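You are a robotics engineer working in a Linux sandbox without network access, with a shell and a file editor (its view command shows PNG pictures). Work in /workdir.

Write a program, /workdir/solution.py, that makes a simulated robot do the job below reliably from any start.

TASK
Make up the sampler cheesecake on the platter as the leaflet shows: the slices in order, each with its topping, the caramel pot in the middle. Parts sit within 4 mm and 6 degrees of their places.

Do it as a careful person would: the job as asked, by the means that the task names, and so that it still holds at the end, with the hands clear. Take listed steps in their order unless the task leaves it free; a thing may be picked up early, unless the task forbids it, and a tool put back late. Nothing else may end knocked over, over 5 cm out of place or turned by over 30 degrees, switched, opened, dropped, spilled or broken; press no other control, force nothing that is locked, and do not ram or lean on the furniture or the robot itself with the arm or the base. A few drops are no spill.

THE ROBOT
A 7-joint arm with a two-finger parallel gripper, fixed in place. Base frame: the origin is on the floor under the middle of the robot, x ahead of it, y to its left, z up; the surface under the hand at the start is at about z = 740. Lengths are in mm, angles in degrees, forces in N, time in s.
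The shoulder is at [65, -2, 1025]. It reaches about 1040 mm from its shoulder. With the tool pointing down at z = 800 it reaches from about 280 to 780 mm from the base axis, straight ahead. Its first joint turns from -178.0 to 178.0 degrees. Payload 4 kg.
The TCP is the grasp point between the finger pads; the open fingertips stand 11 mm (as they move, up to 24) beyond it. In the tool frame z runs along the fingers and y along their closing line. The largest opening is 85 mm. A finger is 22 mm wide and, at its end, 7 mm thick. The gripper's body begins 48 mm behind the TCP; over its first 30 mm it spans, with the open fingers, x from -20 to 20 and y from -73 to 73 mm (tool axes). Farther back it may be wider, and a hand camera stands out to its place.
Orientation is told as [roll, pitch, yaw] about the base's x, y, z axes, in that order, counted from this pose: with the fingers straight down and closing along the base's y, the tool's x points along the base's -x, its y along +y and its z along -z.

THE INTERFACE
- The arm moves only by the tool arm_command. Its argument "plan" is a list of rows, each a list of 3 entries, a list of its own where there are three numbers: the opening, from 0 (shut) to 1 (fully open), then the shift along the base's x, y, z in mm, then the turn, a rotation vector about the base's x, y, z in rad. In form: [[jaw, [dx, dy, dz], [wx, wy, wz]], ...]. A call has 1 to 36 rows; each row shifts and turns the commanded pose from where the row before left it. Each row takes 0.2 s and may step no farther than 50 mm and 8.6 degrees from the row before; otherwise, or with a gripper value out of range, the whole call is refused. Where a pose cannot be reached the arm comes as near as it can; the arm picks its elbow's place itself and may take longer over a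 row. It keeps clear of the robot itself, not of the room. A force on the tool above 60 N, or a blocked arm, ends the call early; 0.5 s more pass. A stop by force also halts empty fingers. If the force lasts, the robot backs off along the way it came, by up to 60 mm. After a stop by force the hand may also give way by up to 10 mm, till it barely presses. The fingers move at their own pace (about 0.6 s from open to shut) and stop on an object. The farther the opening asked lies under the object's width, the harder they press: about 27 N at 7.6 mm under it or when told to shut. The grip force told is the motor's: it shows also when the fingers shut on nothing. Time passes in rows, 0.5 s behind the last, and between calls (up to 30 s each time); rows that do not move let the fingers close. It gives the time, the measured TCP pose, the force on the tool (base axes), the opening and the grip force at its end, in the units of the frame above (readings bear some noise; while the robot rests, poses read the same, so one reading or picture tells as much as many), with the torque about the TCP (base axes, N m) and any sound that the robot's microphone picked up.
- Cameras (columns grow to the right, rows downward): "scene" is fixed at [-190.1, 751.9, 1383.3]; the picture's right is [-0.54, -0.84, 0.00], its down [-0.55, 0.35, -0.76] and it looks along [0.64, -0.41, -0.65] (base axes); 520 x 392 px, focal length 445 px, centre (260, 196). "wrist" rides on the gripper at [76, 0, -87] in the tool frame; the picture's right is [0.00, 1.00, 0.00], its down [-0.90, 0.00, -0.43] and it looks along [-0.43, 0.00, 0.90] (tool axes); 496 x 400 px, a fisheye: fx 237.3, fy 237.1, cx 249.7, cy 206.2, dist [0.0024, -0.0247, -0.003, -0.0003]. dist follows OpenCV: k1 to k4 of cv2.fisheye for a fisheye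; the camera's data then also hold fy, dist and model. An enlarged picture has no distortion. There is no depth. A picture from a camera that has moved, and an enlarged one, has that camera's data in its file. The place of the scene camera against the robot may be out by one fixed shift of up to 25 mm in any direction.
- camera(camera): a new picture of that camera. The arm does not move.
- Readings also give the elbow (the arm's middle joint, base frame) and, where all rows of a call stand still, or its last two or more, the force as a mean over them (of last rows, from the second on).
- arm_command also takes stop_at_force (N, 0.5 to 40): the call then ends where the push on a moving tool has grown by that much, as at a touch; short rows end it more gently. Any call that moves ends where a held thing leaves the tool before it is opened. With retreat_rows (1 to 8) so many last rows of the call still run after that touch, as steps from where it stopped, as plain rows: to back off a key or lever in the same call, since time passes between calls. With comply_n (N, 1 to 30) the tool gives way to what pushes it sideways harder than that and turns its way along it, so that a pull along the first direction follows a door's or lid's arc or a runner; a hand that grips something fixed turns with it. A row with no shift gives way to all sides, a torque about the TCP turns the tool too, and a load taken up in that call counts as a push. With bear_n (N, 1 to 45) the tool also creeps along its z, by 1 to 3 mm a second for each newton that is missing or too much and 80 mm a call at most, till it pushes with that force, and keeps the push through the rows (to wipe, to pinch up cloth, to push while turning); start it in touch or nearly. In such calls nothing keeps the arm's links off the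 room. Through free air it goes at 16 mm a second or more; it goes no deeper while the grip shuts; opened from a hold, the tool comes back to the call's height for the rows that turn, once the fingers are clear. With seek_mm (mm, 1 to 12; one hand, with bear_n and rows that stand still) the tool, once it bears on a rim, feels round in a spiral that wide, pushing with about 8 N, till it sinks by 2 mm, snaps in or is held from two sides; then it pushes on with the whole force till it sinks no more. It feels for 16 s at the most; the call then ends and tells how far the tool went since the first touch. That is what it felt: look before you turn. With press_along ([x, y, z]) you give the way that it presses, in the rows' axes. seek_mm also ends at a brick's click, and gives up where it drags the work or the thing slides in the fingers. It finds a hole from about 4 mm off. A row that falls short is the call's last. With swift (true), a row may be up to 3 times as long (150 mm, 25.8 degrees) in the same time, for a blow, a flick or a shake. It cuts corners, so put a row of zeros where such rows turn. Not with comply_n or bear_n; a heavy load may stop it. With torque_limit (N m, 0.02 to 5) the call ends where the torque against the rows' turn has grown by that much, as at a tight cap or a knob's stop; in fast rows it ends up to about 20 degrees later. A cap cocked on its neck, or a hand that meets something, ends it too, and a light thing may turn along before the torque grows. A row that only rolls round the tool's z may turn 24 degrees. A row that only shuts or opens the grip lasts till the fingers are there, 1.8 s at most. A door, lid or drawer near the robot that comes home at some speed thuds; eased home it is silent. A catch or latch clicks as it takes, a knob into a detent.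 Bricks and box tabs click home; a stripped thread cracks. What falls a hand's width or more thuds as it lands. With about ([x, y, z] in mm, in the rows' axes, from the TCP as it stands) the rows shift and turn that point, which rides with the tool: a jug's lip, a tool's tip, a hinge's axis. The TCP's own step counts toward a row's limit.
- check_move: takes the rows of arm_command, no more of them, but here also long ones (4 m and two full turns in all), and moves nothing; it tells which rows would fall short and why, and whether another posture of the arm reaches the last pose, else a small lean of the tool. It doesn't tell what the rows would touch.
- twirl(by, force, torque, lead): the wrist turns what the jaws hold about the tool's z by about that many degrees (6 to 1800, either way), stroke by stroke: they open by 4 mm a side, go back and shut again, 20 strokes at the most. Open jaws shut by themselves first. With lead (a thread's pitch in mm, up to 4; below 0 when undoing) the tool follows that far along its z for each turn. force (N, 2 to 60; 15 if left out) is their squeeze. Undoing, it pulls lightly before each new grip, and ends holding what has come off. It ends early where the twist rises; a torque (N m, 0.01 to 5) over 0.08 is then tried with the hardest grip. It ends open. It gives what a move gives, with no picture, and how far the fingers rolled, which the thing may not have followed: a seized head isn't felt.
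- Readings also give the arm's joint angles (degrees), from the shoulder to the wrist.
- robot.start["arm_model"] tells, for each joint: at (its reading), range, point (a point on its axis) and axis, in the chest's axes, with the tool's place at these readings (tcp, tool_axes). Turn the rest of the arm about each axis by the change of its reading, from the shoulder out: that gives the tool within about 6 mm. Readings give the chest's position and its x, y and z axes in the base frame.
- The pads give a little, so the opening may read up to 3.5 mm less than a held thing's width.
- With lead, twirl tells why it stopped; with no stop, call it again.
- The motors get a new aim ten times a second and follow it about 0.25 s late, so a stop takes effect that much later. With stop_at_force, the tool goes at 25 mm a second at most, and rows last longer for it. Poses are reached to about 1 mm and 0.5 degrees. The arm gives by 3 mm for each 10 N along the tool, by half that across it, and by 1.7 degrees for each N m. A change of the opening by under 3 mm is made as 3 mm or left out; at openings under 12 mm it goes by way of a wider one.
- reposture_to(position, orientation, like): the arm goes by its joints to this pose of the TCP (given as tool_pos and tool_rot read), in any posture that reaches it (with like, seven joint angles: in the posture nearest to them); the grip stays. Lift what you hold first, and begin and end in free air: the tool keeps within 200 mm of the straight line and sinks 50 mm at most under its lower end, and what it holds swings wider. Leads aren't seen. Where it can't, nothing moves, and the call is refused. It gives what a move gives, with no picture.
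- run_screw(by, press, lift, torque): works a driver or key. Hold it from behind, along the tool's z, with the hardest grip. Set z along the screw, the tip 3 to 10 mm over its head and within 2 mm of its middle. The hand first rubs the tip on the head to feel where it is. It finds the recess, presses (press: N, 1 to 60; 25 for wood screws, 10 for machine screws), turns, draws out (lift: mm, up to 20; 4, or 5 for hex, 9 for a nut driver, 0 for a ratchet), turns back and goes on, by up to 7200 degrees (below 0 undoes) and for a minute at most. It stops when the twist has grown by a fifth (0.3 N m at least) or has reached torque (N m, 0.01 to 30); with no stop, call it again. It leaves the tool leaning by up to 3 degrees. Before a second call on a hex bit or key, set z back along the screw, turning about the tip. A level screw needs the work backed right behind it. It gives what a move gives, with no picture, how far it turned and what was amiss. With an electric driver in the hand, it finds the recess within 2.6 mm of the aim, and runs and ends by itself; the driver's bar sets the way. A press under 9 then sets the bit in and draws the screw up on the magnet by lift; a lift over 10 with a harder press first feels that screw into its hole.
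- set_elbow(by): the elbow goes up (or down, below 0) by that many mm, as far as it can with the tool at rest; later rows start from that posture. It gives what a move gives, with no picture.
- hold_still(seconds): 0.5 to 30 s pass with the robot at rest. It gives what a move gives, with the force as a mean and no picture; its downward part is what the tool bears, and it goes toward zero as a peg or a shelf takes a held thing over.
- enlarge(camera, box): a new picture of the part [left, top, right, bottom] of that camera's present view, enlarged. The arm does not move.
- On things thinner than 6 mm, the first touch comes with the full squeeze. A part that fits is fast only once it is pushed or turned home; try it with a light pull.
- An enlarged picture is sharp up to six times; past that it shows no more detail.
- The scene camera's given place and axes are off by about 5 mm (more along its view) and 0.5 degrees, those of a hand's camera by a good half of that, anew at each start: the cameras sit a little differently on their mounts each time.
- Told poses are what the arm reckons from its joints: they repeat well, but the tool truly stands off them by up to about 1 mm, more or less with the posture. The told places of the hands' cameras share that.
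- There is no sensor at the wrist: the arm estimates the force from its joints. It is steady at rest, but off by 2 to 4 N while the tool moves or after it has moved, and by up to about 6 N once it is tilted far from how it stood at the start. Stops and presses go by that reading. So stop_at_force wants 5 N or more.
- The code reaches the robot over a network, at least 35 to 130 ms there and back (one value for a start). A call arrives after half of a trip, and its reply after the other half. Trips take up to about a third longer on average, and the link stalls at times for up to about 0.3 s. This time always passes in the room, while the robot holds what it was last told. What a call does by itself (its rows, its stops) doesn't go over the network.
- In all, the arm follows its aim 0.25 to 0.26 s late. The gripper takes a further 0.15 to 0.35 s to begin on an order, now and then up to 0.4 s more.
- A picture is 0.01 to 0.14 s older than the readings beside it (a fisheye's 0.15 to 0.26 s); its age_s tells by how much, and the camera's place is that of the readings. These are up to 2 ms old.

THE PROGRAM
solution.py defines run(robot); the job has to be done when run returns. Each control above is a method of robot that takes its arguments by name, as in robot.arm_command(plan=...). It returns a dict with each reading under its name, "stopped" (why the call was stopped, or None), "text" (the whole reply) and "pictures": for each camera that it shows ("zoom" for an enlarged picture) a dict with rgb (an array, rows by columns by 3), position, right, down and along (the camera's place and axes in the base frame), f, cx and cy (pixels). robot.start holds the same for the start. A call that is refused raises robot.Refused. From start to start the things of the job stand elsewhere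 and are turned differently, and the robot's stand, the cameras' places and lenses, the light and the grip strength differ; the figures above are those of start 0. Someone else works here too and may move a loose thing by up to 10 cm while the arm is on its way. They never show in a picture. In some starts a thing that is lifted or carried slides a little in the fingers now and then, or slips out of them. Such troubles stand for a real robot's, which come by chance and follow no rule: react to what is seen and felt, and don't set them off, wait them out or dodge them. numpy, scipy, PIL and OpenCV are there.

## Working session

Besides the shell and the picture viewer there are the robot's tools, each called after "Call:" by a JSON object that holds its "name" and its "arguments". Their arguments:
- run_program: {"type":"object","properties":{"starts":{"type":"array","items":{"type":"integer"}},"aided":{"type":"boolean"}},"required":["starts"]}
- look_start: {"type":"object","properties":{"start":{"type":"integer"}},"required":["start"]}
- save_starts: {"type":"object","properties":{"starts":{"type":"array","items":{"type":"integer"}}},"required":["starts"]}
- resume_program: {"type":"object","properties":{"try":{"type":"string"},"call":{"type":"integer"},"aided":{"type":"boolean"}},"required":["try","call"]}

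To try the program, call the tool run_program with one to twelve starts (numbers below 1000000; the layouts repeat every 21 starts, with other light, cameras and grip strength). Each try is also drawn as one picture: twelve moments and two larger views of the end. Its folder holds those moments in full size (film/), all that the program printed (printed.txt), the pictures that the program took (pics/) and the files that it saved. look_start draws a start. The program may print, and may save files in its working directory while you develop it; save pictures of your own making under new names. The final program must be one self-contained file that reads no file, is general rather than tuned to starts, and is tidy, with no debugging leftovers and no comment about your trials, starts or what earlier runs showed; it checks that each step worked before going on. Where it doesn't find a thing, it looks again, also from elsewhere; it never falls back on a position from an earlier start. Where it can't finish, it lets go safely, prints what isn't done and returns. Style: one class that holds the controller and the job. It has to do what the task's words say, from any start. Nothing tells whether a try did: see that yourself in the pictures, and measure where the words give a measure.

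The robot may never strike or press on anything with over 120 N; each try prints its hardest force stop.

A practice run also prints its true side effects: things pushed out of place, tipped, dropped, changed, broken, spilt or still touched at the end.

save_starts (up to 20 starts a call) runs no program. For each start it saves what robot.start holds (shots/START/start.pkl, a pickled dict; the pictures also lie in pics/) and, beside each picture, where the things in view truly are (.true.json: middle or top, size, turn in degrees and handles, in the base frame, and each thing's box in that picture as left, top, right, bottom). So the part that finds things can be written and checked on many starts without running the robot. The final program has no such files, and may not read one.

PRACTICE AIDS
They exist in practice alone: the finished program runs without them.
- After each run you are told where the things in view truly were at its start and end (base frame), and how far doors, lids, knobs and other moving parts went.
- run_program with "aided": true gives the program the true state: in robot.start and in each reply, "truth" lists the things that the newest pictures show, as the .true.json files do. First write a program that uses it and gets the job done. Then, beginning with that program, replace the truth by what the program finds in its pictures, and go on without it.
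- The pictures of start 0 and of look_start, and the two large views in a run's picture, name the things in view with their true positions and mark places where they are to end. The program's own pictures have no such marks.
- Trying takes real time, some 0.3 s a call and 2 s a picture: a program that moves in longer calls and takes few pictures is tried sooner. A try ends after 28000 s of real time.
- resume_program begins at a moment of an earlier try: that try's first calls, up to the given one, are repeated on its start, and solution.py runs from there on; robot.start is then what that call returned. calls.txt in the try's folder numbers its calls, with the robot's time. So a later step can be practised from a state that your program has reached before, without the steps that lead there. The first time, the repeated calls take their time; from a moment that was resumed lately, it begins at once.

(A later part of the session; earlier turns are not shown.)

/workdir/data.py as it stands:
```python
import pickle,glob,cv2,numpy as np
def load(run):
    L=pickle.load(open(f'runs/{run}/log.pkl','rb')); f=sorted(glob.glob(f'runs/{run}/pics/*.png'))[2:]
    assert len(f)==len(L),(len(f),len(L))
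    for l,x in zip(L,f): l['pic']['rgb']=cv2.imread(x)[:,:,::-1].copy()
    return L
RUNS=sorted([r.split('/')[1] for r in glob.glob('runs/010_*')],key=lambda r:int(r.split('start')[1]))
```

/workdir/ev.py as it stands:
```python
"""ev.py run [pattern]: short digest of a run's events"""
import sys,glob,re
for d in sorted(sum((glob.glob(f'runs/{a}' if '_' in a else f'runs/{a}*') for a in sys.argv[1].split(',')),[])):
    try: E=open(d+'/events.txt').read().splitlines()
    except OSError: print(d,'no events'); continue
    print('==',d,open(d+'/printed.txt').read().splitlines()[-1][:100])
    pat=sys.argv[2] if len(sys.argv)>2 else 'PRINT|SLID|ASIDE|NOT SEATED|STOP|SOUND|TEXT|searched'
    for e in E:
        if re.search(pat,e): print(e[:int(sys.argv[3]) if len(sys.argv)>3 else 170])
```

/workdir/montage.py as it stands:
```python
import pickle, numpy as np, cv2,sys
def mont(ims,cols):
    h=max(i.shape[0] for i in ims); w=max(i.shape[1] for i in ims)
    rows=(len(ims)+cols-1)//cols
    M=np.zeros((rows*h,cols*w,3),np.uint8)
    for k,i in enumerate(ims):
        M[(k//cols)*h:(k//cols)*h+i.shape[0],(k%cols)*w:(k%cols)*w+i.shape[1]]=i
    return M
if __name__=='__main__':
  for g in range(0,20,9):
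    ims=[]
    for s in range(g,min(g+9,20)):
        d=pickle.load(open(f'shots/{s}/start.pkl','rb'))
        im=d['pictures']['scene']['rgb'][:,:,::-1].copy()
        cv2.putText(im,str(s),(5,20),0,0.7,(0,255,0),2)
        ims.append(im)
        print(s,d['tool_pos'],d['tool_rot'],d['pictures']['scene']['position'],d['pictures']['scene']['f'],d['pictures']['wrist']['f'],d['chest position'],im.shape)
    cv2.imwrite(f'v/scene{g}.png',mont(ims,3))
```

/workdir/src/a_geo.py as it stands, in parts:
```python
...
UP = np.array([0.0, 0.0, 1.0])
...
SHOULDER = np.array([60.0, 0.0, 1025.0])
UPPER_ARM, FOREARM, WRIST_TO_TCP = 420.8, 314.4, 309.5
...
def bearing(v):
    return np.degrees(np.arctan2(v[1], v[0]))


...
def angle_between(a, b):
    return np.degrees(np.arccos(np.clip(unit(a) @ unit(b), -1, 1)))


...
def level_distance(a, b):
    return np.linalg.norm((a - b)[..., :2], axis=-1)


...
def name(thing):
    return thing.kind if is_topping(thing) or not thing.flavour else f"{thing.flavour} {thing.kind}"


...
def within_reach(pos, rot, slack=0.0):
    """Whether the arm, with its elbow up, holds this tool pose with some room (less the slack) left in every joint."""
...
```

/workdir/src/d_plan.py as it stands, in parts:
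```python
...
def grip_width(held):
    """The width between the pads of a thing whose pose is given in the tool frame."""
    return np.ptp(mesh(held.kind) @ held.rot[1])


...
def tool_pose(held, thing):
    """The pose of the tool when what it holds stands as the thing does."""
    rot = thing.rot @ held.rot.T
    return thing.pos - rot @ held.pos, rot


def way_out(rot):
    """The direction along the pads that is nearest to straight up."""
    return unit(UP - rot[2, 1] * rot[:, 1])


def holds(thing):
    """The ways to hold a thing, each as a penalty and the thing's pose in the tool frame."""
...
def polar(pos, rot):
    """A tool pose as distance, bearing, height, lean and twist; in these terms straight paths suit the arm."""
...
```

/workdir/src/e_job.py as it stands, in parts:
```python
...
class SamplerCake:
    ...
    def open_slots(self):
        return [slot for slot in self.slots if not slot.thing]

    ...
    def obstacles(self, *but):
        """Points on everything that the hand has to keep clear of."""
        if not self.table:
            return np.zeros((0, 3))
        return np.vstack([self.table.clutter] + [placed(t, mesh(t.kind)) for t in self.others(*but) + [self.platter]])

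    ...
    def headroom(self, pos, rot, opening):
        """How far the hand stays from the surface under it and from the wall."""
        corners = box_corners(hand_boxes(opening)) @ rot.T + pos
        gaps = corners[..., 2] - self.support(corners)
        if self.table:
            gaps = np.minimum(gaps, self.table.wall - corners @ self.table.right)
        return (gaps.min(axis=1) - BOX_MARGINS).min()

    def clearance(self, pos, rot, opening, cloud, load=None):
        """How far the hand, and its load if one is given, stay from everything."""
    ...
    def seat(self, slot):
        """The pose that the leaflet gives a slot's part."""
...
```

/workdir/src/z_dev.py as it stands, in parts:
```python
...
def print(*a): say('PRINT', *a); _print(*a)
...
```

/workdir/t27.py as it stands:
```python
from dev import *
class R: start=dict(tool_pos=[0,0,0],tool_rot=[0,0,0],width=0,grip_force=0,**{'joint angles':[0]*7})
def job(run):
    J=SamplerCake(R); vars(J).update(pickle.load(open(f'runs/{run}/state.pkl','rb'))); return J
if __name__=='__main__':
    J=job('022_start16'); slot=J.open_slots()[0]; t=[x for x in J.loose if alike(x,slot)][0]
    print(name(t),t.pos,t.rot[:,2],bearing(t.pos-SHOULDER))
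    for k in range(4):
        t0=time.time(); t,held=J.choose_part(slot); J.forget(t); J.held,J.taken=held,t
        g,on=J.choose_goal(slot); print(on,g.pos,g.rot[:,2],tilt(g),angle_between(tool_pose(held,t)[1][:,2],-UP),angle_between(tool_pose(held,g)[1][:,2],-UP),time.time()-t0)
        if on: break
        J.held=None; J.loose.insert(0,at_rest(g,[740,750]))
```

```bash
cd /workdir && sed -n 420,620p src/e_job.py; cat src/z_dev.py; cat mk.sh
```

```text
    def in_the_way(self, thing):
        """The neighbours of a thing without which it could be taken, and on which nothing lies."""
        for other in sorted(self.others(thing), key=lambda other: level_distance(middle(other), middle(thing)))[:4]:
            laden = any(overlap(top, other) and lowest(top) > middle(other)[2] for top in self.others())
            if not laden and self.options(thing, self.obstacles(thing, other)):
                yield other

    def choose_part(self, slot):
        """What lies on this slot's seat, else a part for it, else what keeps the hand from these; and the hold."""
        seat = self.seat(slot)
        parts = [thing for thing in self.loose if overlap(thing, seat)]
        parts = parts or [thing for thing in self.loose if alike(thing, slot)]
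        for thing in chain(parts, *map(self.in_the_way, parts)):
            held = self.choose_hold(thing, slot)
            if held:
                return thing, held
        raise RuntimeError(f"no {name(slot)} {'can be taken' if parts else 'is to be seen'}")

    def choose_goal(self, slot):
        """Where the held thing is to be let go, and whether that is its seat."""
        for stage, goals in enumerate(self.stages(self.taken, slot, self.free_spots())):
            cost, goal = self.best_goal(self.held, goals(self.held), self.obstacles())
            if cost < np.inf:
                return goal, stage == 0
        raise RuntimeError(f"there is no way to set the {name(self.held)} down")

    # ------------------------------------------------------------ handling

    def take(self, slot):
        """Pick up a part for this slot."""
        thing, held = self.choose_part(slot)
        pos, rot = tool_pose(held, thing)
        above = HOVER * way_out(rot)
        self.opening = grip_width(held) + 2 * GAP
        self.travel(pos + above, rot)
        self.forget(thing)
        view = self.look_at(thing, 20)
        thing = self.confirm(thing, view)
        if self.warned is None or level_distance(self.warned, thing.pos) > 5:
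            self.warned = thing.pos
            self.check_landing(held, thing, view)
        pos, rot = tool_pose(held, thing)
        self.follow([(pos + above, rot), (pos, rot)], stop_at_force=8)
        view = self.look_at(thing)
        thing = self.confirm(thing, view)
        true = seen_from(thing, self.pos, self.rot)
        apparent = find_held_pose(true, self.in_tool_frame(view))
        self.settle(*tool_pose(held, thing), 0.9)
        self.grip(held)
        self.held, self.taken = centred(seen_from(thing, self.pos, self.rot)), thing
        self.illusion = seen_from(true, apparent.pos, apparent.rot)
        self.follow([(self.pos + above, self.rot)], 15)

    def grip(self, held):
        """Shut the fingers till they hold. They bite hard when told to go over a millimetre into what stops them."""
        under, least = SQUEEZES[held.kind]
        opening = grip_width(held) - under
        for attempt in range(8):
            self.set_opening(opening)
            if held.kind != "pot" and (self.squeeze > MOST_SQUEEZE or self.width > opening + 2.5):
                opening += 0.5
            elif self.squeeze > least * 0.92 ** attempt:
                return
            else:
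                opening = np.clip(self.width - 0.95, opening - 0.3, opening)
            self.set_opening(max(opening, grip_width(held)) + GAP)
        raise RuntimeError(f"the fingers get no hold on the {name(held)}")

    def put(self, slot):
        """Set the held part on its seat if the hold allows that, or else aside to take it anew."""
        for _ in range(4):
            goal, on_seat = self.choose_goal(slot)
            pos, rot = tool_pose(self.held, goal)
            self.travel(pos + HOVER * way_out(rot), rot)
            if not self.has_slid():
                break
        if on_seat:
            goal.pos += self.seat_shift(slot)
        pos, rot = tool_pose(self.held, goal)
        way = way_out(rot)
        self.follow([(pos + HOVER * way, rot), (pos + 6 * way, rot)], stop_at_force=8)
        self.settle(pos + 6 * way, rot, 0.55)
        self.follow([(pos, rot)], stop_at_force=8)
        self.set_opening(grip_width(self.held) + 2 * GAP)
        self.held = None
        self.follow([(self.pos + HOVER * way, self.rot)], 20)
        if on_seat:
            self.check_seated(slot, posed(goal, self.seat(slot).pos, goal.rot), [self.look_at(goal)])
        else:
            self.find_again(goal)

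    def find_again(self, guess):
        thing = self.inspect(guess)
        if not thing:
            raise RuntimeError(f"the {name(guess)} isn't where it was left")
        self.loose.insert(0, thing)

    def seat_shift(self, slot):
        """Look at what a part is to stand on, and tell how far its seat is from where it was thought to be."""
        before = self.seat(slot).pos
        if is_topping(slot):
            base = self.slice_under(slot)
            base.pos = self.confirm(base, self.look_at(base)).pos
        else:
            self.shift_platter(self.confirm(self.platter, self.look_at(self.platter)))
        return self.seat(slot).pos - before

    def check_seated(self, slot, thing, views):
        """Count a part as seated if the views, or else closer ones, show that; otherwise it is loose again."""
        slot.thing = None
        views = [hidden_by(view, self.others(), thing) for view in views]
        found = fit(thing, views, (2, 1.5, 1, 0.7), (0, 1, 5) if thing.kind == "slice" else (0, 1))
        if agreement(found, views) < 0.5 or differ(found, self.seat(slot), 2, 3):
            found = self.inspect(found)
        if found:
            self.loose.insert(0, found)
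        self.claim(slot)

    def claim(self, slot):
        """Count a loose part as seated if it stands on this slot's seat."""
        for thing in self.loose:
            if alike(thing, slot) and not differ(thing, self.seat(slot), 2.8, 4):
                self.forget(thing)
                slot.thing = thing

    # ------------------------------------------------------------ the job

    def back_off(self, height):
        """Rise the way that the hand came; with no part known to be in them, the fingers open first."""
        if self.squeeze < TOUCH:
            self.held = None
        elif not self.held:
            self.set_opening(min(self.width + 2 * GAP, FULL_OPENING))
        way = way_out(self.rot)
        self.follow([(self.pos + max(0, height - self.pos[2]) * way, self.rot)], 20)

    def take_stock(self, count):
        """Look the platter and the table over; each time from other places than the time before."""
        self.back_off(870)
        known, self.loose = self.loose, []
        views = self.locate_platter() if self.platter else self.calibrate_camera()
        for slot in self.slots:
            if slot.thing and (not is_topping(slot) or self.slice_under(slot)):
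                self.check_seated(slot, slot.thing, views)
        if self.open_slots():
            self.survey(SURVEY_SHIFTS[count % len(SURVEY_SHIFTS)], known)
            if any(slot.kind == "pot" and slot.thing for slot in self.slots):
                self.search_cake(views)

    def fill(self, slot):
        self.claim(slot)
        for _ in range(6):
            if slot.thing:
                return
            if not self.held:
                self.take(slot)
            self.put(slot)
        if not slot.thing:
            raise RuntimeError(f"the {name(slot)} won't sit in its place")

    def let_go(self):
        """Lower what is held on a free spot till it touches, and open the fingers."""
        spot = self.free_spots()[0]
        below = self.pos[2] - lowest(carried(self.held, self.pos, self.rot))
        rot = turn(UP, bearing(spot - SHOULDER) - bearing(self.pos - SHOULDER)) @ self.rot
        self.travel(spot + (below + HOVER) * UP, rot)
        with suppress(RuntimeError):
            self.follow([(spot + (below + 0.5) * UP, rot)], stop_at_force=6)
        self.set_opening(grip_width(self.held) + 2 * GAP)
        self.held = None

    def make_up(self):
        troubles = RuntimeError, self.robot.Refused
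        scene = self.robot.start["pictures"]["scene"]
        view = make_view(scene, scene["position"], self.white)
        self.centre = find_platter(view, view.eye + view.axes[2] * (TABLE_Z - view.eye[2]) / view.axes[2, 2]).pos
        for count in range(MOST_ROUNDS):
            try:
                if not self.platter:
                    self.unwind()
                self.take_stock(count)
                if not self.open_slots():
                    break
                while self.open_slots():
                    self.fill(self.open_slots()[0])
            except troubles as trouble:
                print(f"Looking again, as {trouble}.")
        with suppress(*troubles):
            if self.held:
                self.let_go()
            self.back_off(950)
        undone = ", ".join(map(name, self.open_slots()))
        print(f"Not in place: {undone}." if undone else "The cheesecake is made up.")


def run(robot):
    SamplerCake(robot).make_up()

# ---- development only
import pickle, time, traceback
np.set_printoptions(precision=1, suppress=True, linewidth=200)
LOG, TRUTH, EVENTS, TRACE = [], [], [], []
class Spy:
    def __init__(s, robot): s.r = robot; s.start = robot.start; s.Refused = robot.Refused; s.last = robot.start; s.n = 0
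    def __getattr__(s, k):
        def call(**a):
            r = getattr(s.r, k)(**a); s.n += 1
            if 'tool_pos' in r: s.last = r
            if k == 'enlarge':
                J = JOB[0]; p = r['pictures']['zoom']
                LOG.append(dict(n=s.n, tag='/'.join(f.name for f in traceback.extract_stack()[-7:-1] if f.name not in ('w', 'picture', 'look_at', '<listcomp>', 'run', 'make_up')), pic={a: b for a, b in p.items() if a != 'rgb'}, p=J.pos, R=J.rot, w=J.width, held=J.held, white=J.white, mount=J.mount, truth=r.get('truth'), t=s.last['time'], platter=J.platter, loose=list(J.loose), seated=J.seated()))
                for t in r.get('truth') or []: TRUTH.append(t)
            if k == 'arm_command': TRACE.append((s.n, r['time'], r['tool_pos'], r['tool_rot'], r['joint angles'], r['contact_force'], r['width'], r['grip_force'], len(a['plan'])))
            if 'reach' in r.get('text', '') and len(a.get('plan', [])) > 2: say('TEXT', r['text'][r['text'].index('reach') - 30:][:160].replace('\n', ' | '))
            if r.get('sound'): say('SOUND', r['sound'])
            if r.get('stopped'): say('STOP', r['stopped'], r.get('contact_force'), r.get('width'), r.get('grip_force'))
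            return r
        return call
JOB = []
def say(*a):
    J = JOB[0]; EVENTS.append(' '.join(map(str, (f"[{J.robot.n} p{len(LOG)} t{J.robot.last['time']:.0f}]",) + a)))
def vs_truth(th):
    if not th or not LOG or not LOG[-1]['truth']: return ''
    T = [t for t in LOG[-1]['truth'] if 'board' not in t['name'] and 'cloth' not in t['name'] and (th.kind in t['name'] if th.kind in ('slice', 'pot', 'platter') else th.kind == t['name'])]
    if not T: return 'no truth'
    t = min(T, key=lambda t: np.linalg.norm(middle(th) - t['centre']))
    return f"d={middle(th) - t['centre']} tilt {tilt(th):.0f}/{t.get('tilt')} " + (f"dyaw {wrap(bearing(th.rot[:, 0]) - t['yaw'], 45 if th.kind == 'platter' else 360):.1f}" if th.kind in ('slice', 'platter') else '')
def hook(nm, after):
    f = getattr(SamplerCake, nm)
    def w(s, *a, **k):
        try: r = f(s, *a, **k)
        except RuntimeError as e:
            say(nm, 'RAISED', e); raise
        after(s, r, *a); return r
    setattr(SamplerCake, nm, w)
_agreement, LAST = agreement, [0]
def agreement(t, v):
    LAST[0] = _agreement(t, v); return LAST[0]
hook('calibrate_camera', lambda s, r: say('calibrated', s.platter.pos, s.mount[:3], np.degrees(s.mount[3:]), vs_truth(s.platter)))
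hook('locate_platter', lambda s, r: say('platter', s.platter.pos, vs_truth(s.platter)))
hook('search_cake', lambda s, r, v: say('searched cake', len(s.loose)))
hook('survey', lambda s, r, *a: say('survey', len(s.loose), f'right {bearing(s.table.right):.1f} wall {s.table.wall - s.centre @ s.table.right:.0f}'))
hook('inspect', lambda s, r, g: say('inspect', name(g), g.pos, r and f'tilt {tilt(r):.0f} z {lowest(r):.1f}', f'{LAST[0]:.2f}', vs_truth(r)))
hook('confirm', lambda s, r, t, v: say('   confirm', name(t), (r.pos - t.pos)[:2], f'{wrap(bearing(r.rot[:, 0]) - bearing(t.rot[:, 0])):.1f} a={LAST[0]:.2f}', vs_truth(r)))
hook('choose_hold', lambda s, r, t, sl: say('hold', name(t), r and (f'slant {angle_between(r.rot[:, 2], -UP):.0f} pos {r.pos} polar {polar(*tool_pose(r, t))[[0, 6]]} lean {angle_between(tool_pose(r, t)[1][:, 2], -UP):.0f}')))
hook('choose_goal', lambda s, r, sl: say('   goal', 'seat' if r[1] else f'ASIDE {r[0].pos} tilt {tilt(r[0]):.0f}', f'polar {polar(*tool_pose(s.held, r[0]))[[0, 6]]} lean {angle_between(tool_pose(s.held, r[0])[1][:, 2], -UP):.0f}'))
hook('grip', lambda s, r, o: say('   grip', f'{grip_width(o):.1f}', GRIPLOG[-9:]) or GRIPLOG.clear())
hook('check_landing', lambda s, r, *a: None)
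hook('has_slid', lambda s, r: say('   in hand', 'SLID' * r, f'a={LAST[0]:.2f}', s.width, s.squeeze, vs_truth(carried(s.held, s.pos, s.rot))))
GRIPLOG = []
hook('set_opening', lambda s, r, o: GRIPLOG.append(f'{o:.1f}:{s.width}/{s.squeeze}') if not s.held and traceback.extract_stack()[-3].name == 'grip' and traceback.extract_stack()[-3].line.endswith('(opening)') else None)
MOST_ROUNDS = 7; EXTRA = True
hook('check_seated', lambda s, r, sl, *a: say('   NOT SEATED') if not sl.thing else say('   SEATED', name(sl), f'a={LAST[0]:.2f}', vs_truth(sl.thing), (sl.thing.pos - s.seat(sl).pos) @ s.seat(sl).rot, f'{wrap(bearing(sl.thing.rot[:, 0]) - bearing(s.seat(sl).rot[:, 0])):.1f}' * (sl.kind == 'slice')))
_print = print
def print(*a): say('PRINT', *a); _print(*a)
def run(robot):
    J = SamplerCake(Spy(robot)); JOB.append(J); t0 = time.time()
    try:
        J.make_up()
        for t in J.seated():
            if is_topping(t) and EXTRA: J.inspect(t)
        J.back_off(950)
    finally:
        pickle.dump(LOG, open('log.pkl', 'wb')); pickle.dump({k: v for k, v in vars(J).items() if k != 'robot'}, open('state.pkl', 'wb'))
        open('trace.txt', 'w').write('\n'.join(map(str, TRACE)))
        open('events.txt', 'w').write('\n'.join(EVENTS) + '\n')
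        print(f'seated {len(J.seated())} pictures {len(LOG)} real {time.time() - t0:.0f}s cpu {time.process_time():.0f}s')
#!/bin/bash
# mk.sh dev|final
cd /workdir
if [ "$1" = final ]; then cat src/[a-y]_*.py > solution.py; else cat src/*.py > solution.py; fi
python3 -c "import solution" && wc -l solution.py
```

```bash
cd /workdir && cat dev.py; ls; ls runs; ls shots
```

```text
import sys,pickle,glob,time
sys.path.insert(0,'/workdir')
import numpy as np
np.set_printoptions(precision=2,suppress=True,linewidth=170)
for f in sorted(glob.glob('/workdir/src/[a-y]_*.py')): exec(compile(open(f).read(),f,'exec'))
from montage import mont
from data import load,RUNS
def rgb_of(v,g=.7):
    im=np.exp(v.log); return np.ascontiguousarray((255*np.clip(im/np.percentile(im,99.5),0,1)**g).astype('u1')[:,:,::-1])
def draw(v,things,col=(0,255,0),mask=True,g=.7):
    im=rgb_of(v,g)
    if mask:
        cs,_=cv2.findContours(1-v.clear,cv2.RETR_LIST,cv2.CHAIN_APPROX_NONE); cv2.drawContours(im,cs,-1,(255,128,0),1)
    for t in things:
        for u in project(v,edges(t,v.eye)[0]):
            if abs(u).max()<2000: cv2.circle(im,(int(u[0]*16),int(u[1]*16)),14,col,-1,cv2.LINE_AA,4)
    return im
def oldview(l,mount=np.zeros(6),white=np.zeros(3)):
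    v=mounted(make_view(l['pic'],l['p']+l['R']@CAMERA_PLACE,white),mount)
    for c in box_corners(hand_boxes(l['w'])[:9]): blank_out(v,c@l['R'].T+l['p'])
    return v
import os
def rload(run):
    run=sorted(glob.glob(f'runs/{run}*'))[0]
    L=pickle.load(open(f'{run}/log.pkl','rb')); f=sorted(glob.glob(f'{run}/pics/*zoom*.png'),key=lambda x:int(os.path.basename(x).split('_')[0]))
    assert len(f)==len(L),(len(f),len(L))
    for l,x in zip(L,f): l['file']=x
    return L
def rview(l,mount=None,show_load=False):
    pic=dict(l['pic'],rgb=cv2.imread(l['file'])[:,:,::-1].copy())
    v=mounted(make_view(pic,l['p']+l['R']@CAMERA_PLACE,l['white']),l['mount'] if mount is None else mount)
    for c in box_corners(hand_boxes(l['w'])[:9]): blank_out(v,c@l['R'].T+l['p'])
    if l['held'] and not show_load: blank_out(v,placed(carried(l['held'],l['p'],l['R']),mesh(l['held'].kind)),2)
    return v
TINTS=(*FLAVOURS,'caramel','cream')
def rload(run):
    d='runs/'+run
    L=pickle.load(open(f'{d}/log.pkl','rb')); f=sorted(glob.glob(f'{d}/pics/*zoom*.png'),key=lambda x:int(os.path.basename(x).split('_')[0]))
    assert len(f)==len(L),(len(f),len(L))
    for l,x in zip(L,f): l['file']=x
    return L
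COLS=np.array([[0,0,0],[0,0,255],[0,255,255],[0,80,160],[255,0,160],[0,160,255],[255,255,255]]+[[128,128,128]]*20,'u1')
def tint(v): return COLS[sum(v.colours[t].astype(int)*(k+1) for k,t in enumerate(TINTS))]
def grid_save(ims,n,size=None,path='v/a.png'):
    if size: ims=[cv2.resize(i,(size,size)) for i in ims]
    ims=ims+[ims[0]*0]*(-len(ims)%n)
    cv2.imwrite(path,np.vstack([np.hstack(ims[k:k+n]) for k in range(0,len(ims),n)]))
cal0.npy
cal0b.npy
col1.py
collect1.py
cols.pkl
data.py
dev.py
edit.py
ev.py
geo1.py
geo2.py
geo3.py
geo4.py
geo5.py
lay.py
mk.sh
montage.py
mos.py
mounts.pkl
o0.txt
o1.txt
pics
probe_base.py
probe_base2.py
probe_head.py
probe_tail.py
runs
shots
show2.py
show3.py
show4.py
showlog.py
solution.py
src
src_bak1
src_bak2
start0
t1.py
t10.py
t11.py
t12.py
t13.py
t14.py
t15.py
t16.py
t17.py
t18.py
t19.py
t2.py
t20.py
t21.py
t22.py
t23.py
t24.py
t25.py
t26.py
t27.py
t28.py
t3.py
t30.py
t31.py
t32.py
t33.py
t34.py
t35.py
t36.py
t37.py
t38.py
t39.py
t4.py
t40.py
t41.py
t42.py
t43.py
t44.py
t5.py
t6.py
t7.py
t8.py
t9.py
tops.pkl
tr.py
v
003_start5
004_start5
005_start0
006_start0
007_start0
008_start0
010_start0
010_start10
010_start11
010_start13
010_start15
010_start16
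010_start3
010_start7
011_start7
012_start7
013_start0
014_start2
015_start2
016_start2
017_start2
018_start2
018_start4
019_start2
020_start2
021_start2
022_start0
022_start1
022_start13
022_start16
022_start3
022_start7
023_start10
023_start11
023_start12
023_start22
023_start24
023_start34
023_start37
023_start7
024_start2
024_start22
024_start24
024_start37
024_start5
024_start6
024_start8
024_start9
0
1
10
11
12
13
14
15
16
17
18
19
2
20
21
22
23
24
25
26
27
28
29
3
30
31
32
33
34
35
36
37
38
39
4
5
6
7
8
9
```

```bash
cd /workdir && cat > t45.py <<'E'
from t27 import *
J=job('024_start5')
print('platter',J.platter.pos,bearing(J.platter.rot[:,0]),'right',J.table.right,'wall',J.table.wall-J.platter.pos@J.table.right)
print([ (name(s),s.sector,bool(s.thing)) for s in J.slots])
slot=J.open_slots()[0]; seat=J.seat(slot); print(name(slot),seat.pos,bearing(seat.rot[:,0]),level_distance(seat.pos,SHOULDER),bearing(seat.pos-SHOULDER))
cloud=J.obstacles()
from collections import Counter
C=Counter(); rows=[]
for pen,held in holds(seat):
    pos,rot=tool_pose(held,seat); w=grip_width(held); way=way_out(rot); lean=angle_between(rot[:,2],-UP)
    hr=J.headroom(pos,rot,w); r0=within_reach(pos,rot); r1=within_reach(pos+75*way,rot)
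    room=min(J.clearance(pos+b*way,rot,o,cloud) for b,o in ((0,w),(0,w+8),(20,w+8),(60,w+8)))
    span=np.linalg.norm(pos-WRIST_TO_TCP*rot[:,2]-SHOULDER); span1=np.linalg.norm(pos+75*way-WRIST_TO_TCP*rot[:,2]-SHOULDER)
    C[(hr>=1,r0,r1,room>=1)]+=1
    if room>=1: rows.append((round(span),round(span1),round(lean),r0,r1,round(room,1),polar(pos,rot).round(1),round(w,1)))
print(C)
for r in sorted(rows,key=lambda r:r[0])[:14]: print(r)
E
python3 t45.py; python3 ev.py 024_start5 'hold|goal|PRINT|SEATED' 150 | head -30; cat shots/5/*scene.true.json 2>/dev/null | head -c 600; ls shots/5 shots/5/*
```

```text
platter [618.42 403.85 740.  ] -55.999999999999986 right [ 0.71 -0.71  0.  ] wall 488.7032909306247
[('strawberry slice', 0, True), ('strawberry slice', 4, True), ('lemon slice', 1, True), ('lemon slice', 5, True), ('chocolate slice', 2, False), ('chocolate slice', 6, False), ('blackberry slice', 3, False), ('blackberry slice', 7, False), ('caramel pot', 0, False), ('truffle', 2, False), ('truffle', 6, False), ('strawberry', 0, False), ('strawberry', 4, False), ('blackberry', 3, False), ('blackberry', 7, False), ('meringue', 1, False), ('meringue', 5, False)]
chocolate slice [664.01 434.6  752.  ] 34.00000000000001 744.1178197750218 35.7359012390419
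Counter({(np.True_, False, False, np.False_): 397, (np.True_, np.True_, np.True_, np.False_): 144, (np.False_, False, False, np.False_): 93, (np.True_, False, False, np.True_): 82, (np.True_, np.True_, False, np.False_): 16, (np.True_, np.False_, np.True_, np.False_): 16, (np.False_, np.False_, np.True_, np.False_): 8})
(747, 758, 6, False, False, np.float64(2.5), array([744.1,  35.6, 786. ,   0.1,  -0. ,   0. , 268.4]), np.float64(50.0))
(747, 758, 6, False, False, np.float64(7.4), array([744.2,  36. , 786.6,   0.1,  -0. ,   0. , 268. ]), np.float64(50.0))
(747, 758, 0, False, False, np.float64(3.8), array([744.1,  35.7, 786.1,   0. ,   0. ,   0. , 268.3]), np.float64(50.0))
(747, 758, 0, False, False, np.float64(3.8), array([744.1,  35.7, 786.1,   0. ,   0. ,   0. ,  88.3]), np.float64(50.0))
(747, 758, 6, False, False, np.float64(2.5), array([744.1,  35.6, 786. ,   0.1,  -0. ,   0. ,  88.4]), np.float64(50.0))
(747, 758, 6, False, False, np.float64(7.4), array([744.2,  36. , 786.6,   0.1,  -0. ,   0. ,  88. ]), np.float64(50.0))
(748, 758, 12, False, False, np.float64(1.1), array([744.1,  35.6, 785.9,   0.2,  -0. ,   0. , 268.4]), np.float64(50.0))
(748, 758, 12, False, False, np.float64(6.1), array([744.2,  35.9, 786.9,   0.2,  -0. ,   0. , 268.1]), np.float64(50.0))
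(748, 759, 12, False, False, np.float64(1.1), array([744. ,  35.5, 790.7,   0.2,  -0. ,   0. , 268.5]), np.float64(50.0))
(748, 759, 12, False, False, np.float64(6.1), array([744.2,  35.9, 791.8,   0.2,  -0. ,   0. , 268.1]), np.float64(50.0))
(748, 759, 6, False, False, np.float64(2.5), array([744.1,  35.6, 791. ,   0.1,  -0. ,   0. , 268.4]), np.float64(50.0))
(748, 759, 6, False, False, np.float64(7.5), array([744.2,  36. , 791.5,   0.1,  -0. ,   0. , 268. ]), np.float64(50.0))
(748, 758, 0, False, False, np.float64(8.0), array([744.3,  36.1, 786.1,   0. ,   0. ,   0. , 267.9]), np.float64(50.0))
(748, 759, 0, False, False, np.float64(3.8), array([744.1,  35.7, 791.1,   0. ,   0. ,   0. , 268.3]), np.float64(50.0))
== runs/024_start5 seated 4 pictures 421 real 1668s cpu 259s
[153 p70 t285] hold strawberry slice slant 0 pos [-2.8 -7.5 33.4] polar [565.7 283.7] lean 0
[159 p72 t301]    goal seat polar [683.7 115.8] lean 0
[169 p75 t318]    SEATED strawberry slice a=0.77 d=[-0.5  0.2 -0.4] tilt 0/0 dyaw 0.2 [0.3 0.3 0. ] 0.2
[169 p75 t318] hold strawberry slice slant 0 pos [ 0.  -0.  34.1] polar [663.9 165. ] lean 0
[175 p77 t330]    goal seat polar [693.  173.9] lean 0
[183 p80 t341]    SEATED strawberry slice a=0.70 d=[-0.5  0.2 -0.4] tilt 0/0 dyaw 0.0 [0.3 0.4 0. ] 0.0
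[183 p80 t341] hold lemon slice slant 12 pos [-9.8  0.  33.6] polar [732.2 233.1] lean 12
[191 p82 t355]    goal seat polar [729.9 226.2] lean 12
[193 p83 t360]    goal seat polar [729.5 226.3] lean 10
[203 p86 t372]    SEATED lemon slice a=0.73 d=[ 0.5  0.4 -0.4] tilt 0/0 dyaw 0.4 [ 1.2 -0.7  0. ] 0.4
[203 p86 t372] hold lemon slice slant 0 pos [-5.   0.  34.1] polar [503.7 192.3] lean 0
[211 p88 t387]    goal seat polar [649.3  39.5] lean 0
[225 p91 t409]    SEATED lemon slice a=0.71 d=[-0.6  0.  -0.4] tilt 0/0 dyaw 0.1 [-0.  -0.3  0. ] 0.1
[225 p91 t409] hold chocolate slice slant 12 pos [-4.8  0.  33.6] polar [732.4 232.2] lean 12
[233 p93 t428]    goal ASIDE [490.2 245.8 740.3] tilt 0 polar [493.5 180.6] lean 12
[245 p97 t448] hold chocolate slice slant 0 pos [ 0.   0.  34.1] polar [496.2 181. ] lean 0
[253 p99 t464]    goal ASIDE [164.2 533.8 740.3] tilt 0 polar [543.5 190.9] lean 0
[265 p103 t485] hold chocolate slice slant 0 pos [ 0.   0.  34.1] polar [544.2 190.9] lean 0
[271 p105 t498]    goal ASIDE [490.2 245.8 740.3] tilt 0 polar [495.5 180. ] lean 0
[283 p109 t518] hold chocolate slice slant 0 pos [ 0.   0.  34.1] polar [495.7 180.1] lean 0
[291 p111 t534]    goal ASIDE [164.2 533.8 740.3] tilt 0 polar [544.1 191.1] lean 0
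[303 p115 t555] hold chocolate slice slant 0 pos [ 0.   0.  34.1] polar [544.  191.1] lean 0
[309 p117 t568]    goal ASIDE [490.2 245.8 740.3] tilt 0 polar [495.5 180.3] lean 0
[323 p121 t591] hold chocolate slice slant 0 pos [ 0.   0.  34.1] polar [495.5 180.3] lean 0
[331 p123 t606]    goal ASIDE [164.2 533.8 740.3] tilt 0 polar [543.7 190.9] lean 0
[346 p127 t630] PRINT Looking again, as the chocolate slice won't sit in its place.
[355 p131 t646]    SEATED strawberry slice a=0.68 d=[ 0.  -0.2 -0.4] tilt 0/0 dyaw 0.8 [0.6 0.6 0. ] 0.8
[355 p131 t646]    SEATED strawberry slice a=0.74 d=[-0.7 -0.1 -0.4] tilt 0/0 dyaw 0.3 [-0.   0.5  0. ] 0.3
[355 p131 t646]    SEATED lemon slice a=0.74 d=[ 0.   0.1 -0.4] tilt 0/0 dyaw 0.4 [ 0.7 -0.9  0. ] 0.4
shots/5/start.pkl

shots/5:
pics
start.pkl

shots/5/pics:
000_scene.json
000_scene.png
000_scene.true.json
000_wrist.json
000_wrist.png
000_wrist.true.jsonException ignored on flushing sys.stdout:
BrokenPipeError: [Errno 32] Broken pipe
```

```bash
cd /workdir && cat > t46.py <<'E'
from dev import *
import json
for s in range(40):
    T=json.load(open(f'shots/{s}/pics/000_scene.true.json'))
    T=T if isinstance(T,list) else T.get('things',T)
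    st=pickle.load(open(f'shots/{s}/start.pkl','rb'))
    P=[t for t in T if 'platter' in t['name']][0]
    c=np.array(P['centre']); 
    sl=[t for t in T if 'slice' in t['name']]
    far=max(level_distance(np.array(t['centre']),SHOULDER) for t in T if 'board' not in t['name'] and 'cloth' not in t['name'])
    print(s,c.round(0),P['yaw'],'dist %.0f bearing %.0f far %.0f'%(level_distance(c,SHOULDER),bearing(c-SHOULDER),far), st['chest position'], st['arm_model']['joints'][1]['point'] if 'joints' in st['arm_model'] else '')
print(st['arm_model'])
E
python3 t46.py | cut -c1-900
```

```text
0 [464. 384. 748.] -41.0 dist 557 bearing 44 far 766 [0.2, -0.2, 1024.8] 
1 [509. 364. 748.] -50.0 dist 578 bearing 39 far 755 [-0.1, 0.2, 1024.7] 
2 [532. 313. 748.] 43.0 dist 566 bearing 34 far 707 [0.2, -0.1, 1024.7] 
3 [ 570. -105.  748.] -91.0 dist 521 bearing -12 far 681 [0.1, 0.0, 1024.7] 
4 [387. 303. 748.] -37.0 dist 446 bearing 43 far 696 [0.1, -0.1, 1024.7] 
5 [619. 404. 748.] 34.0 dist 690 bearing 36 far 825 [0.2, 0.0, 1024.9] 
6 [566. 420. 748.] 50.0 dist 658 bearing 40 far 793 [0.1, -0.0, 1024.8] 
7 [476. 335. 748.] -139.0 dist 534 bearing 39 far 775 [-0.1, 0.2, 1024.7] 
8 [502. 428. 748.] 55.0 dist 615 bearing 44 far 731 [0.0, 0.0, 1024.9] 
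9 [464. 401. 748.] -45.0 dist 569 bearing 45 far 754 [0.0, 0.1, 1024.8] 
10 [546. 307. 748.] -45.0 dist 575 bearing 32 far 756 [0.1, -0.0, 1024.8] 
11 [529. 412. 748.] 136.0 dist 624 bearing 41 far 747 [-0.1, -0.1, 1024.8] 
12 [555. 408. 748.] 140.0 dist 641 bearing 39 far 777 [0.1, 0.1, 1025.1] 
13 [501. 424. 748.] -42.0 dist 612 bearing 44 far 783 [0.0, -0.0, 1024.9] 
14 [484. 395. 748.] -47.0 dist 579 bearing 43 far 821 [-0.0, -0.1, 1024.9] 
15 [484. 486. 748.] -46.0 dist 645 bearing 49 far 818 [0.0, 0.1, 1024.7] 
16 [463. 322. 748.] -45.0 dist 516 bearing 39 far 698 [-0.1, 0.2, 1024.7] 
17 [518. 309. 748.] 125.0 dist 552 bearing 34 far 744 [0.0, 0.0, 1024.7] 
18 [500. 303. 748.] -51.0 dist 534 bearing 35 far 780 [0.0, -0.0, 1024.9] 
19 [542. 308. 748.] -44.0 dist 572 bearing 33 far 765 [0.1, -0.0, 1024.8] 
20 [499. 286. 748.] -45.0 dist 524 bearing 33 far 733 [0.0, -0.0, 1025.0] 
21 [464. 384. 748.] -41.0 dist 557 bearing 44 far 766 [0.1, 0.0, 1024.6] 
22 [509. 364. 748.] -50.0 dist 578 bearing 39 far 750 [-0.1, -0.1, 1024.7] 
23 [532. 313. 748.] 43.0 dist 566 bearing 34 far 707 [0.0, 0.1, 1025.0] 
24 [ 570. -105.  748.] -91.0 dist 521 bearing -12 far 681 [-0.1, -0.0, 1024.7] 
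25 [387. 303. 748.] -37.0 dist 446 bearing 43 far 696 [0.2, 0.1, 1024.8] 
26 [619. 404. 748.] 34.0 dist 690 bearing 36 far 825 [-0.1, -0.1, 1024.8] 
27 [566. 420. 748.] 50.0 dist 658 bearing 40 far 793 [-0.1, -0.0, 1024.8] 
28 [476. 335. 748.] -139.0 dist 534 bearing 39 far 775 [0.0, -0.1, 1024.5] 
29 [502. 428. 748.] 55.0 dist 615 bearing 44 far 731 [0.1, -0.0, 1024.7] 
30 [464. 401. 748.] -45.0 dist 569 bearing 45 far 754 [0.0, -0.0, 1024.7] 
31 [546. 307. 748.] -45.0 dist 575 bearing 32 far 756 [0.0, -0.1, 1024.8] 
32 [529. 412. 748.] 136.0 dist 624 bearing 41 far 747 [0.1, 0.2, 1024.7] 
33 [555. 408. 748.] 140.0 dist 641 bearing 39 far 777 [0.0, -0.1, 1024.9] 
34 [501. 424. 748.] -42.0 dist 612 bearing 44 far 783 [0.1, -0.0, 1024.8] 
35 [484. 395. 748.] -47.0 dist 579 bearing 43 far 821 [-0.1, -0.1, 1024.9] 
36 [484. 486. 748.] -46.0 dist 645 bearing 49 far 818 [-0.1, -0.2, 1024.6] 
37 [463. 322. 748.] -45.0 dist 516 bearing 39 far 698 [0.0, -0.1, 1025.0] 
38 [518. 309. 748.] 125.0 dist 552 bearing 34 far 744 [0.1, -0.1, 1024.9] 
39 [500. 303. 748.] -51.0 dist 534 bearing 35 far 780 [-0.1, -0.0, 1024.8] 
{'at': [126.24, -40.31, 80.45, 94.54, 39.72, 92.66, 133.44], 'range': [[-175.0, 175.0], [-126.0, 126.0], [-175.0, 175.0], [2.0, 145.0], [-175.0, 175.0], [-117.0, 117.0], [-175.0, 175.0]], 'point': [[60.0, 0.0, -128.4], [64.3, 3.2, 0.0], [149.9, -102.8, 160.4], [226.7, -209.4, 324.9], [366.4, -55.2, 338.7], [439.2, 21.7, 343.6], [439.1, 21.7, 176.2]], 'axis': [[0.0, 0.0, 1.0], [-0.8065, -0.5912, 0.0], [-0.3825, 0.5218, -0.7625], [-0.5784, 0.5084, 0.638], [-0.688, -0.7242, -0.0466], [-0.725, 0.6888, -0.0004], [-0.0004, 0.0002, 1.0]], 'slides': [False, False, False, False, False, False, False], 'tcp': [439.2, 21.7, 34.1], 'tool_axes': [[-1.0, 0.0017, -0.0004], [0.0017,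 1.0, -0.0002], [0.0004, -0.0002, -1.0]]}
```

```bash
cd /workdir && cat > t47.py <<'E'
from dev import *
for d in sorted(glob.glob('runs/0[12]*')):
    try: L=pickle.load(open(d+'/log.pkl','rb'))
    except Exception as e: continue
    last={}; out=[]
    for l in L:
        if not isinstance(l,dict): break
        for t in l.get('truth') or []:
            if 'platter' in t['name'] or 'board' in t['name'] or 'leaflet' in t['name']:
                k=t['name']+str(t.get('size'))
                c=np.array(t['centre'])
                if 'platter' in k and k in last and np.linalg.norm(c-last[k][0])>1.5: out.append((t['name'],l.get('t'),(c-last[k][0]).round(0),t['yaw']-last[k][1]))
                last[k]=(c,t['yaw'])
    print(d[5:],out[:4])
E
python3 t47.py | cut -c1-250; python3 ev.py 024_start5 'survey|inspect' 140 | head -22
```

```text
010_start0 []
010_start10 []
010_start11 []
010_start13 [('ribbed platter', None, array([47., 50.,  0.]), 1.0)]
010_start15 []
010_start16 []
010_start3 [('ribbed platter', None, array([-83., -12.,   0.]), 1.0)]
010_start7 []
014_start2 []
015_start2 []
016_start2 []
018_start2 []
018_start4 []
022_start0 []
022_start1 []
022_start13 []
022_start16 []
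022_start3 []
022_start7 []
023_start10 []
023_start11 []
023_start12 []
023_start22 []
023_start24 []
023_start34 []
023_start37 []
023_start7 []
024_start2 []
024_start22 []
024_start24 []
024_start37 []
024_start5 []
024_start6 []
024_start8 []
024_start9 []
== runs/024_start5 seated 4 pictures 421 real 1668s cpu 259s
[51 p22 t99] inspect lemon slice [349.6 669.3 741.2] tilt 0 z 740.0 0.77 d=[-0.9 -0.4 -0.3] tilt 0/0 dyaw -0.1
[57 p25 t110] inspect lemon slice [249.8 459.6 750.2] tilt 0 z 750.0 0.79 d=[-0.5  0.  -0.3] tilt 0/0 dyaw 0.0
[63 p28 t122] inspect strawberry slice [394.7 446.9 750.4] tilt 0 z 750.0 0.75 d=[ 0.1 -0.4 -0.3] tilt 0/0 dyaw -0.2
[69 p31 t134] inspect blackberry slice [489.2 506.6 750.6] tilt 0 z 750.0 0.76 d=[-0.1  0.3 -0.3] tilt 0/0 dyaw -0.1
[75 p34 t146] inspect blackberry slice [328.1 514.1 750.2] tilt 0 z 750.0 0.75 d=[-0.4  0.2 -0.3] tilt 0/0 dyaw -0.0
[81 p37 t158] inspect chocolate slice [466.2 611.3 749.1] tilt 0 z 750.0 0.77 d=[-0.2 -0.3 -0.3] tilt 0/0 dyaw 0.4
[87 p40 t170] inspect strawberry slice [389.4 575.8 750.4] tilt 0 z 750.0 0.76 d=[-0.6 -0.2 -0.3] tilt 0/0 dyaw 0.2
[93 p43 t180] inspect caramel pot [837.2 109.1 739.2] tilt 0 z 740.0 0.81 no truth
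[99 p46 t193] inspect chocolate slice [357.5 342.5 750.2] tilt 0 z 750.0 0.71 d=[-0.4 -0.7 -0.3] tilt 0/0 dyaw -0.2
[105 p49 t206] inspect meringue [766.5 208.  748.5] tilt 0 z 750.0 0.77 d=[-0.7  0.3  0. ] tilt 0/0 
[111 p52 t216] inspect truffle [574.2 164.7 749.6] tilt 0 z 750.0 0.82 d=[-0.3 -0.  -0.4] tilt 0/0 
[119 p55 t229] inspect blackberry [646.1 202.2 749. ] tilt 0 z 750.0 0.77 d=[-89.2 188.6  10.5] tilt 0/0 
[125 p58 t239] inspect truffle [768.5 154.  749.8] tilt 0 z 750.0 0.75 d=[-0.7  0.8 -0.4] tilt 0/0 
[133 p61 t251] inspect meringue [633.3  69.  749.6] tilt 0 z 750.0 0.77 d=[-0.5 -0.1  0. ] tilt 0/0 
[141 p64 t264] inspect strawberry [792.6  49.7 740.3] tilt 0 z 740.0 0.79 d=[-0.6  0.1  0.5] tilt 0/0 
[147 p67 t274] inspect blackberry [735.6  14.6 739.7] tilt 0 z 740.0 0.80 d=[0.5 0.7 0.5] tilt 0/0 
[153 p70 t285] inspect strawberry [852.1 227.4 750.1] tilt 0 z 750.0 0.82 d=[-0.7  0.6  0.5] tilt 0/0 
[153 p70 t285] survey 17 right -44.9 wall 474
[245 p97 t448] inspect chocolate slice [490.2 245.8 740.3] tilt 0 z 740.0 0.72 d=[-0.1  0.1 -0.3] tilt 0/0 dyaw -0.2
[265 p103 t485] inspect chocolate slice [164.2 533.8 740.3] tilt 0 z 740.0 0.73 d=[-0.7  0.1 -0.4] tilt 0/0 dyaw -0.1
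[283 p109 t518] inspect chocolate slice [490.2 245.8 740.3] tilt 0 z 740.0 0.72 d=[-0.6 -0.1 -0.3] tilt 0/0 dyaw -0.2
```

```bash
cd /workdir && python3 ev.py 022,023,024 'PRINT|SLID|RAISED|NOT SEATED' 150 | cut -c1-150 | head -120
```

```text
== runs/022_start0 seated 17 pictures 213 real 869s cpu 103s
[153 p68 t265] confirm RAISED the strawberry slice isn't where it was
[153 p68 t265] PRINT Looking again, as the strawberry slice isn't where it was.
[303 p115 t528] check_landing RAISED something stands beside the blackberry slice
[303 p115 t528] PRINT Looking again, as something stands beside the blackberry slice.
[476 p173 t838] check_landing RAISED something stands beside the blackberry
[476 p173 t838] PRINT Looking again, as something stands beside the blackberry.
[600 p213 t1031] PRINT The cheesecake is made up.
== runs/022_start1 seated 13 pictures 235 real 887s cpu 96s
[168 p73 t302] confirm RAISED the strawberry slice isn't where it was
[168 p73 t302] PRINT Looking again, as the strawberry slice isn't where it was.
[413 p150 t741] check_landing RAISED something stands beside the blackberry
[413 p150 t741] PRINT Looking again, as something stands beside the blackberry.
[448 p167 t802] check_landing RAISED something stands beside the blackberry
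[448 p167 t802] PRINT Looking again, as something stands beside the blackberry.
[485 p184 t864] check_landing RAISED something stands beside the blackberry
[485 p184 t864] PRINT Looking again, as something stands beside the blackberry.
[526 p201 t930] check_landing RAISED something stands beside the blackberry
[526 p201 t930] PRINT Looking again, as something stands beside the blackberry.
[567 p218 t996] check_landing RAISED something stands beside the blackberry
[567 p218 t996] PRINT Looking again, as something stands beside the blackberry.
[608 p235 t1062] check_landing RAISED something stands beside the blackberry
[608 p235 t1062] PRINT Looking again, as something stands beside the blackberry.
[609 p235 t1065] PRINT Not in place: blackberry, blackberry, meringue, meringue.
== runs/022_start13 seated 0 pictures 185 real 636s cpu 125s
[163 p68 t275] check_landing RAISED something stands beside the strawberry slice
[163 p68 t275] PRINT Looking again, as something stands beside the strawberry slice.
[210 p88 t364] check_landing RAISED something stands beside the strawberry slice
[210 p88 t364] PRINT Looking again, as something stands beside the strawberry slice.
[257 p108 t452] check_landing RAISED something stands beside the strawberry slice
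[257 p108 t452] PRINT Looking again, as something stands beside the strawberry slice.
[304 p128 t539] check_landing RAISED something stands beside the strawberry slice
[304 p128 t539] PRINT Looking again, as something stands beside the strawberry slice.
[349 p148 t624] check_landing RAISED something stands beside the strawberry slice
[349 p148 t624] PRINT Looking again, as something stands beside the strawberry slice.
[394 p168 t711] check_landing RAISED something stands beside the strawberry slice
[394 p168 t711] PRINT Looking again, as something stands beside the strawberry slice.
[433 p185 t787] check_landing RAISED something stands beside the strawberry slice
[433 p185 t787] PRINT Looking again, as something stands beside the strawberry slice.
[434 p185 t790] PRINT Not in place: strawberry slice, strawberry slice, lemon slice, lemon slice, chocolate slice, chocolate slice, blackberry slice, 
== runs/022_start16 seated 12 pictures 394 real 1661s cpu 301s
[159 p68 t272] check_landing RAISED something stands beside the strawberry slice
[159 p68 t272] PRINT Looking again, as something stands beside the strawberry slice.
[204 p88 t360] check_landing RAISED something stands beside the strawberry slice
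[204 p88 t360] PRINT Looking again, as something stands beside the strawberry slice.
[271 p114 t483] has_slid RAISED the strawberry slice is out of the fingers
[271 p114 t483] PRINT Looking again, as the strawberry slice is out of the fingers.
[336 p141 t596]    in hand SLID a=0.55 49.5 2.3 d=[ 0.2 -0.2 -0.5] tilt 1/1 dyaw -0.2
[536 p204 t959]    in hand SLID a=0.84 20.8 2.1 d=[0.  0.4 1.4] tilt 103/104 
[559 p211 t1001]    in hand SLID a=0.83 20.8 1.7 d=[0.5 0.6 0.6] tilt 103/105 
[610 p227 t1094] PRINT Looking again, as the strawberry won't sit in its place.
[655 p246 t1173]    in hand SLID a=0.82 20.8 2.5 d=[0.3 0.6 1.6] tilt 103/104 
[679 p253 t1216]    in hand SLID a=0.83 20.8 2.0 d=[0.  1.2 1.2] tilt 104/104 
[744 p272 t1333]    in hand SLID a=0.79 20.8 3.2 d=[0.7 1.8 1.6] tilt 104/105 
[769 p279 t1375]    in hand SLID a=0.77 20.8 2.6 d=[0.4 1.5 1.7] tilt 104/105 
[781 p283 t1394] PRINT Looking again, as the strawberry won't sit in its place.
[845 p308 t1505]    in hand SLID a=0.81 20.8 2.0 d=[0.4 1.2 1.1] tilt 104/104 
[887 p321 t1581]    in hand SLID a=0.80 20.8 2.4 d=[-0.1  1.2  1.7] tilt 103/104 
[911 p328 t1623]    in hand SLID a=0.83 20.8 2.2 d=[0.5 1.4 1.2] tilt 103/104 
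[943 p338 t1678] PRINT Looking again, as the strawberry won't sit in its place.
[986 p357 t1751]    in hand SLID a=0.80 20.8 2.5 d=[0.2 1.3 1.1] tilt 103/105 
[1035 p370 t1837]    in hand SLID a=0.79 20.8 2.2 d=[0.6 1.4 2. ] tilt 103/105 
[1059 p377 t1879]    in hand SLID a=0.83 20.8 2.1 d=[0.  1.2 1.6] tilt 101/104 
[1109 p390 t1968]    in hand SLID a=0.81 20.8 3.0 d=[-0.2  1.3  1.3] tilt 103/105 
[1125 p394 t1991] PRINT Looking again, as the strawberry won't sit in its place.
[1126 p394 t1993] PRINT Not in place: strawberry, blackberry, blackberry, meringue, meringue.
== runs/022_start3 seated 6 pictures 200 real 892s cpu 90s
[272 p98 t477] check_landing RAISED something stands beside the blackberry slice
[272 p98 t477] PRINT Looking again, as something stands beside the blackberry slice.
[313 p115 t549] check_landing RAISED something stands beside the blackberry slice
[313 p115 t549] PRINT Looking again, as something stands beside the blackberry slice.
[350 p132 t619] check_landing RAISED something stands beside the blackberry slice
[350 p132 t619] PRINT Looking again, as something stands beside the blackberry slice.
[387 p149 t687] check_landing RAISED something stands beside the blackberry slice
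[387 p149 t687] PRINT Looking again, as something stands beside the blackberry slice.
[424 p166 t756] check_landing RAISED something stands beside the blackberry slice
[424 p166 t756] PRINT Looking again, as something stands beside the blackberry slice.
[461 p183 t824] check_landing RAISED something stands beside the blackberry slice
[461 p183 t824] PRINT Looking again, as something stands beside the blackberry slice.
[498 p200 t894] check_landing RAISED something stands beside the blackberry slice
[498 p200 t894] PRINT Looking again, as something stands beside the blackberry slice.
[499 p200 t896] PRINT Not in place: blackberry slice, blackberry slice, caramel pot, truffle, truffle, strawberry, strawberry, blackberry, blackberry,
== runs/022_start7 seated 1 pictures 174 real 656s cpu 175s
[167 p69 t299] PRINT Looking again, as no strawberry slice is to be seen.
[212 p88 t381] PRINT Looking again, as no strawberry slice is to be seen.
[249 p104 t449] PRINT Looking again, as no strawberry slice is to be seen.
[286 p120 t524] PRINT Looking again, as no strawberry slice is to be seen.
[321 p136 t596] PRINT Looking again, as no strawberry slice is to be seen.
[364 p155 t686] PRINT Looking again, as no strawberry slice is to be seen.
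[409 p174 t782] PRINT Looking again, as no strawberry slice is to be seen.
[410 p174 t786] PRINT Not in place: strawberry slice, lemon slice, lemon slice, chocolate slice, chocolate slice, blackberry slice, blackberry slice, 
== runs/023_start10 seated 17 pictures 213 real 991s cpu 109s
[233 p90 t408]    in hand SLID a=0.69 53.2 2.1 d=[-0.8 -1.3 -2. ] tilt 2/3 dyaw -0.2
[309 p112 t533]    in hand SLID a=0.45 49.6 1.9 d=[-0.4 -0.3  0.1] tilt 2/2 dyaw 0.5
[436 p148 t757]    in hand SLID a=0.57 19.9 1.3 d=[-234.6   61.4   26.6] tilt 28/0 
[549 p175 t984] PRINT Looking again, as the meringue isn't where it was left.
[638 p205 t1147]    in hand SLID a=0.62 20.4 1.9 d=[ 0.4 -0.6 -0.3] tilt 12/0 
[640 p206 t1150]    in hand SLID a=0.62 20.4 1.2 d=[ 0.4 -0.2  0.4] tilt 12/12 
[658 p213 t1177] PRINT The cheesecake is made up.
== runs/023_start11 seated 17 pictures 198 real 854s cpu 87s
[241 p95 t430]    in hand SLID a=0.74 49.5 2.6 d=[ 0.  -0.   0.1] tilt 1/0 dyaw -0.5
[255 p99 t451] check_landing RAISED something stands beside the blackberry slice
[255 p99 t451] PRINT Looking again, as something stands beside the blackberry slice.
[306 p118 t533]    in hand SLID a=0.69 49.5 2.0 d=[-0.4  1.   1.2] tilt 3/0 dyaw -0.1
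[396 p145 t694]    in hand SLID a=0.87 20.7 2.1 d=[-0.9  0.8  2.1] tilt 4/18 
[476 p167 t841]    in hand SLID a=0.70 19.9 2.1 d=[ 56.1 300.7 114.4] tilt 12/101 
[552 p189 t989]    in hand SLID a=0.74 20.3 1.3 d=[-0.5 -0.4 -0.8] tilt 12/0 
[554 p190 t991]    in hand SLID a=0.77 20.3 2.0 d=[-0.8  0.1 -0.1] tilt 12/12 
[556 p191 t993]    in hand SLID a=0.74 20.3 2.3 d=[-0.6  0.1 -0.9] tilt 12/0 
[558 p192 t996]    in hand SLID a=0.79 20.3 1.9 d=[-0.3  0.8  0. ] tilt 12/12 
[577 p198 t1022] PRINT The cheesecake is made up.
== runs/023_start12 seated 17 pictures 218 real 1024s cpu 108s
[163 p70 t295]    in hand SLID a=0.72 49.7 2.1 d=[ 1.4  1.  -0.7] tilt 1/0 dyaw 0.6
[233 p89 t408] check_landing RAISED something stands beside the chocolate slice
[233 p89 t408] PRINT Looking again, as something stands beside the chocolate slice.
[280 p108 t492]    in hand SLID a=0.75 53.3 2.8 d=[-0.8  0.1 -1.1] tilt 2/1 dyaw 0.0
[282 p109 t499]    in hand SLID a=0.71 53.3 2.8 d=[-1.  -0.7 -2.5] tilt 2/1 dyaw -0.1
[457 p159 t815] check_landing RAISED something stands beside the blackberry
[457 p159 t815] PRINT Looking again, as something stands beside the blackberry.
[520 p178 t922]    in hand SLID a=0.55 18.0 2.9 d=[-347.6  513.7   70. ] tilt 111/0 
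```

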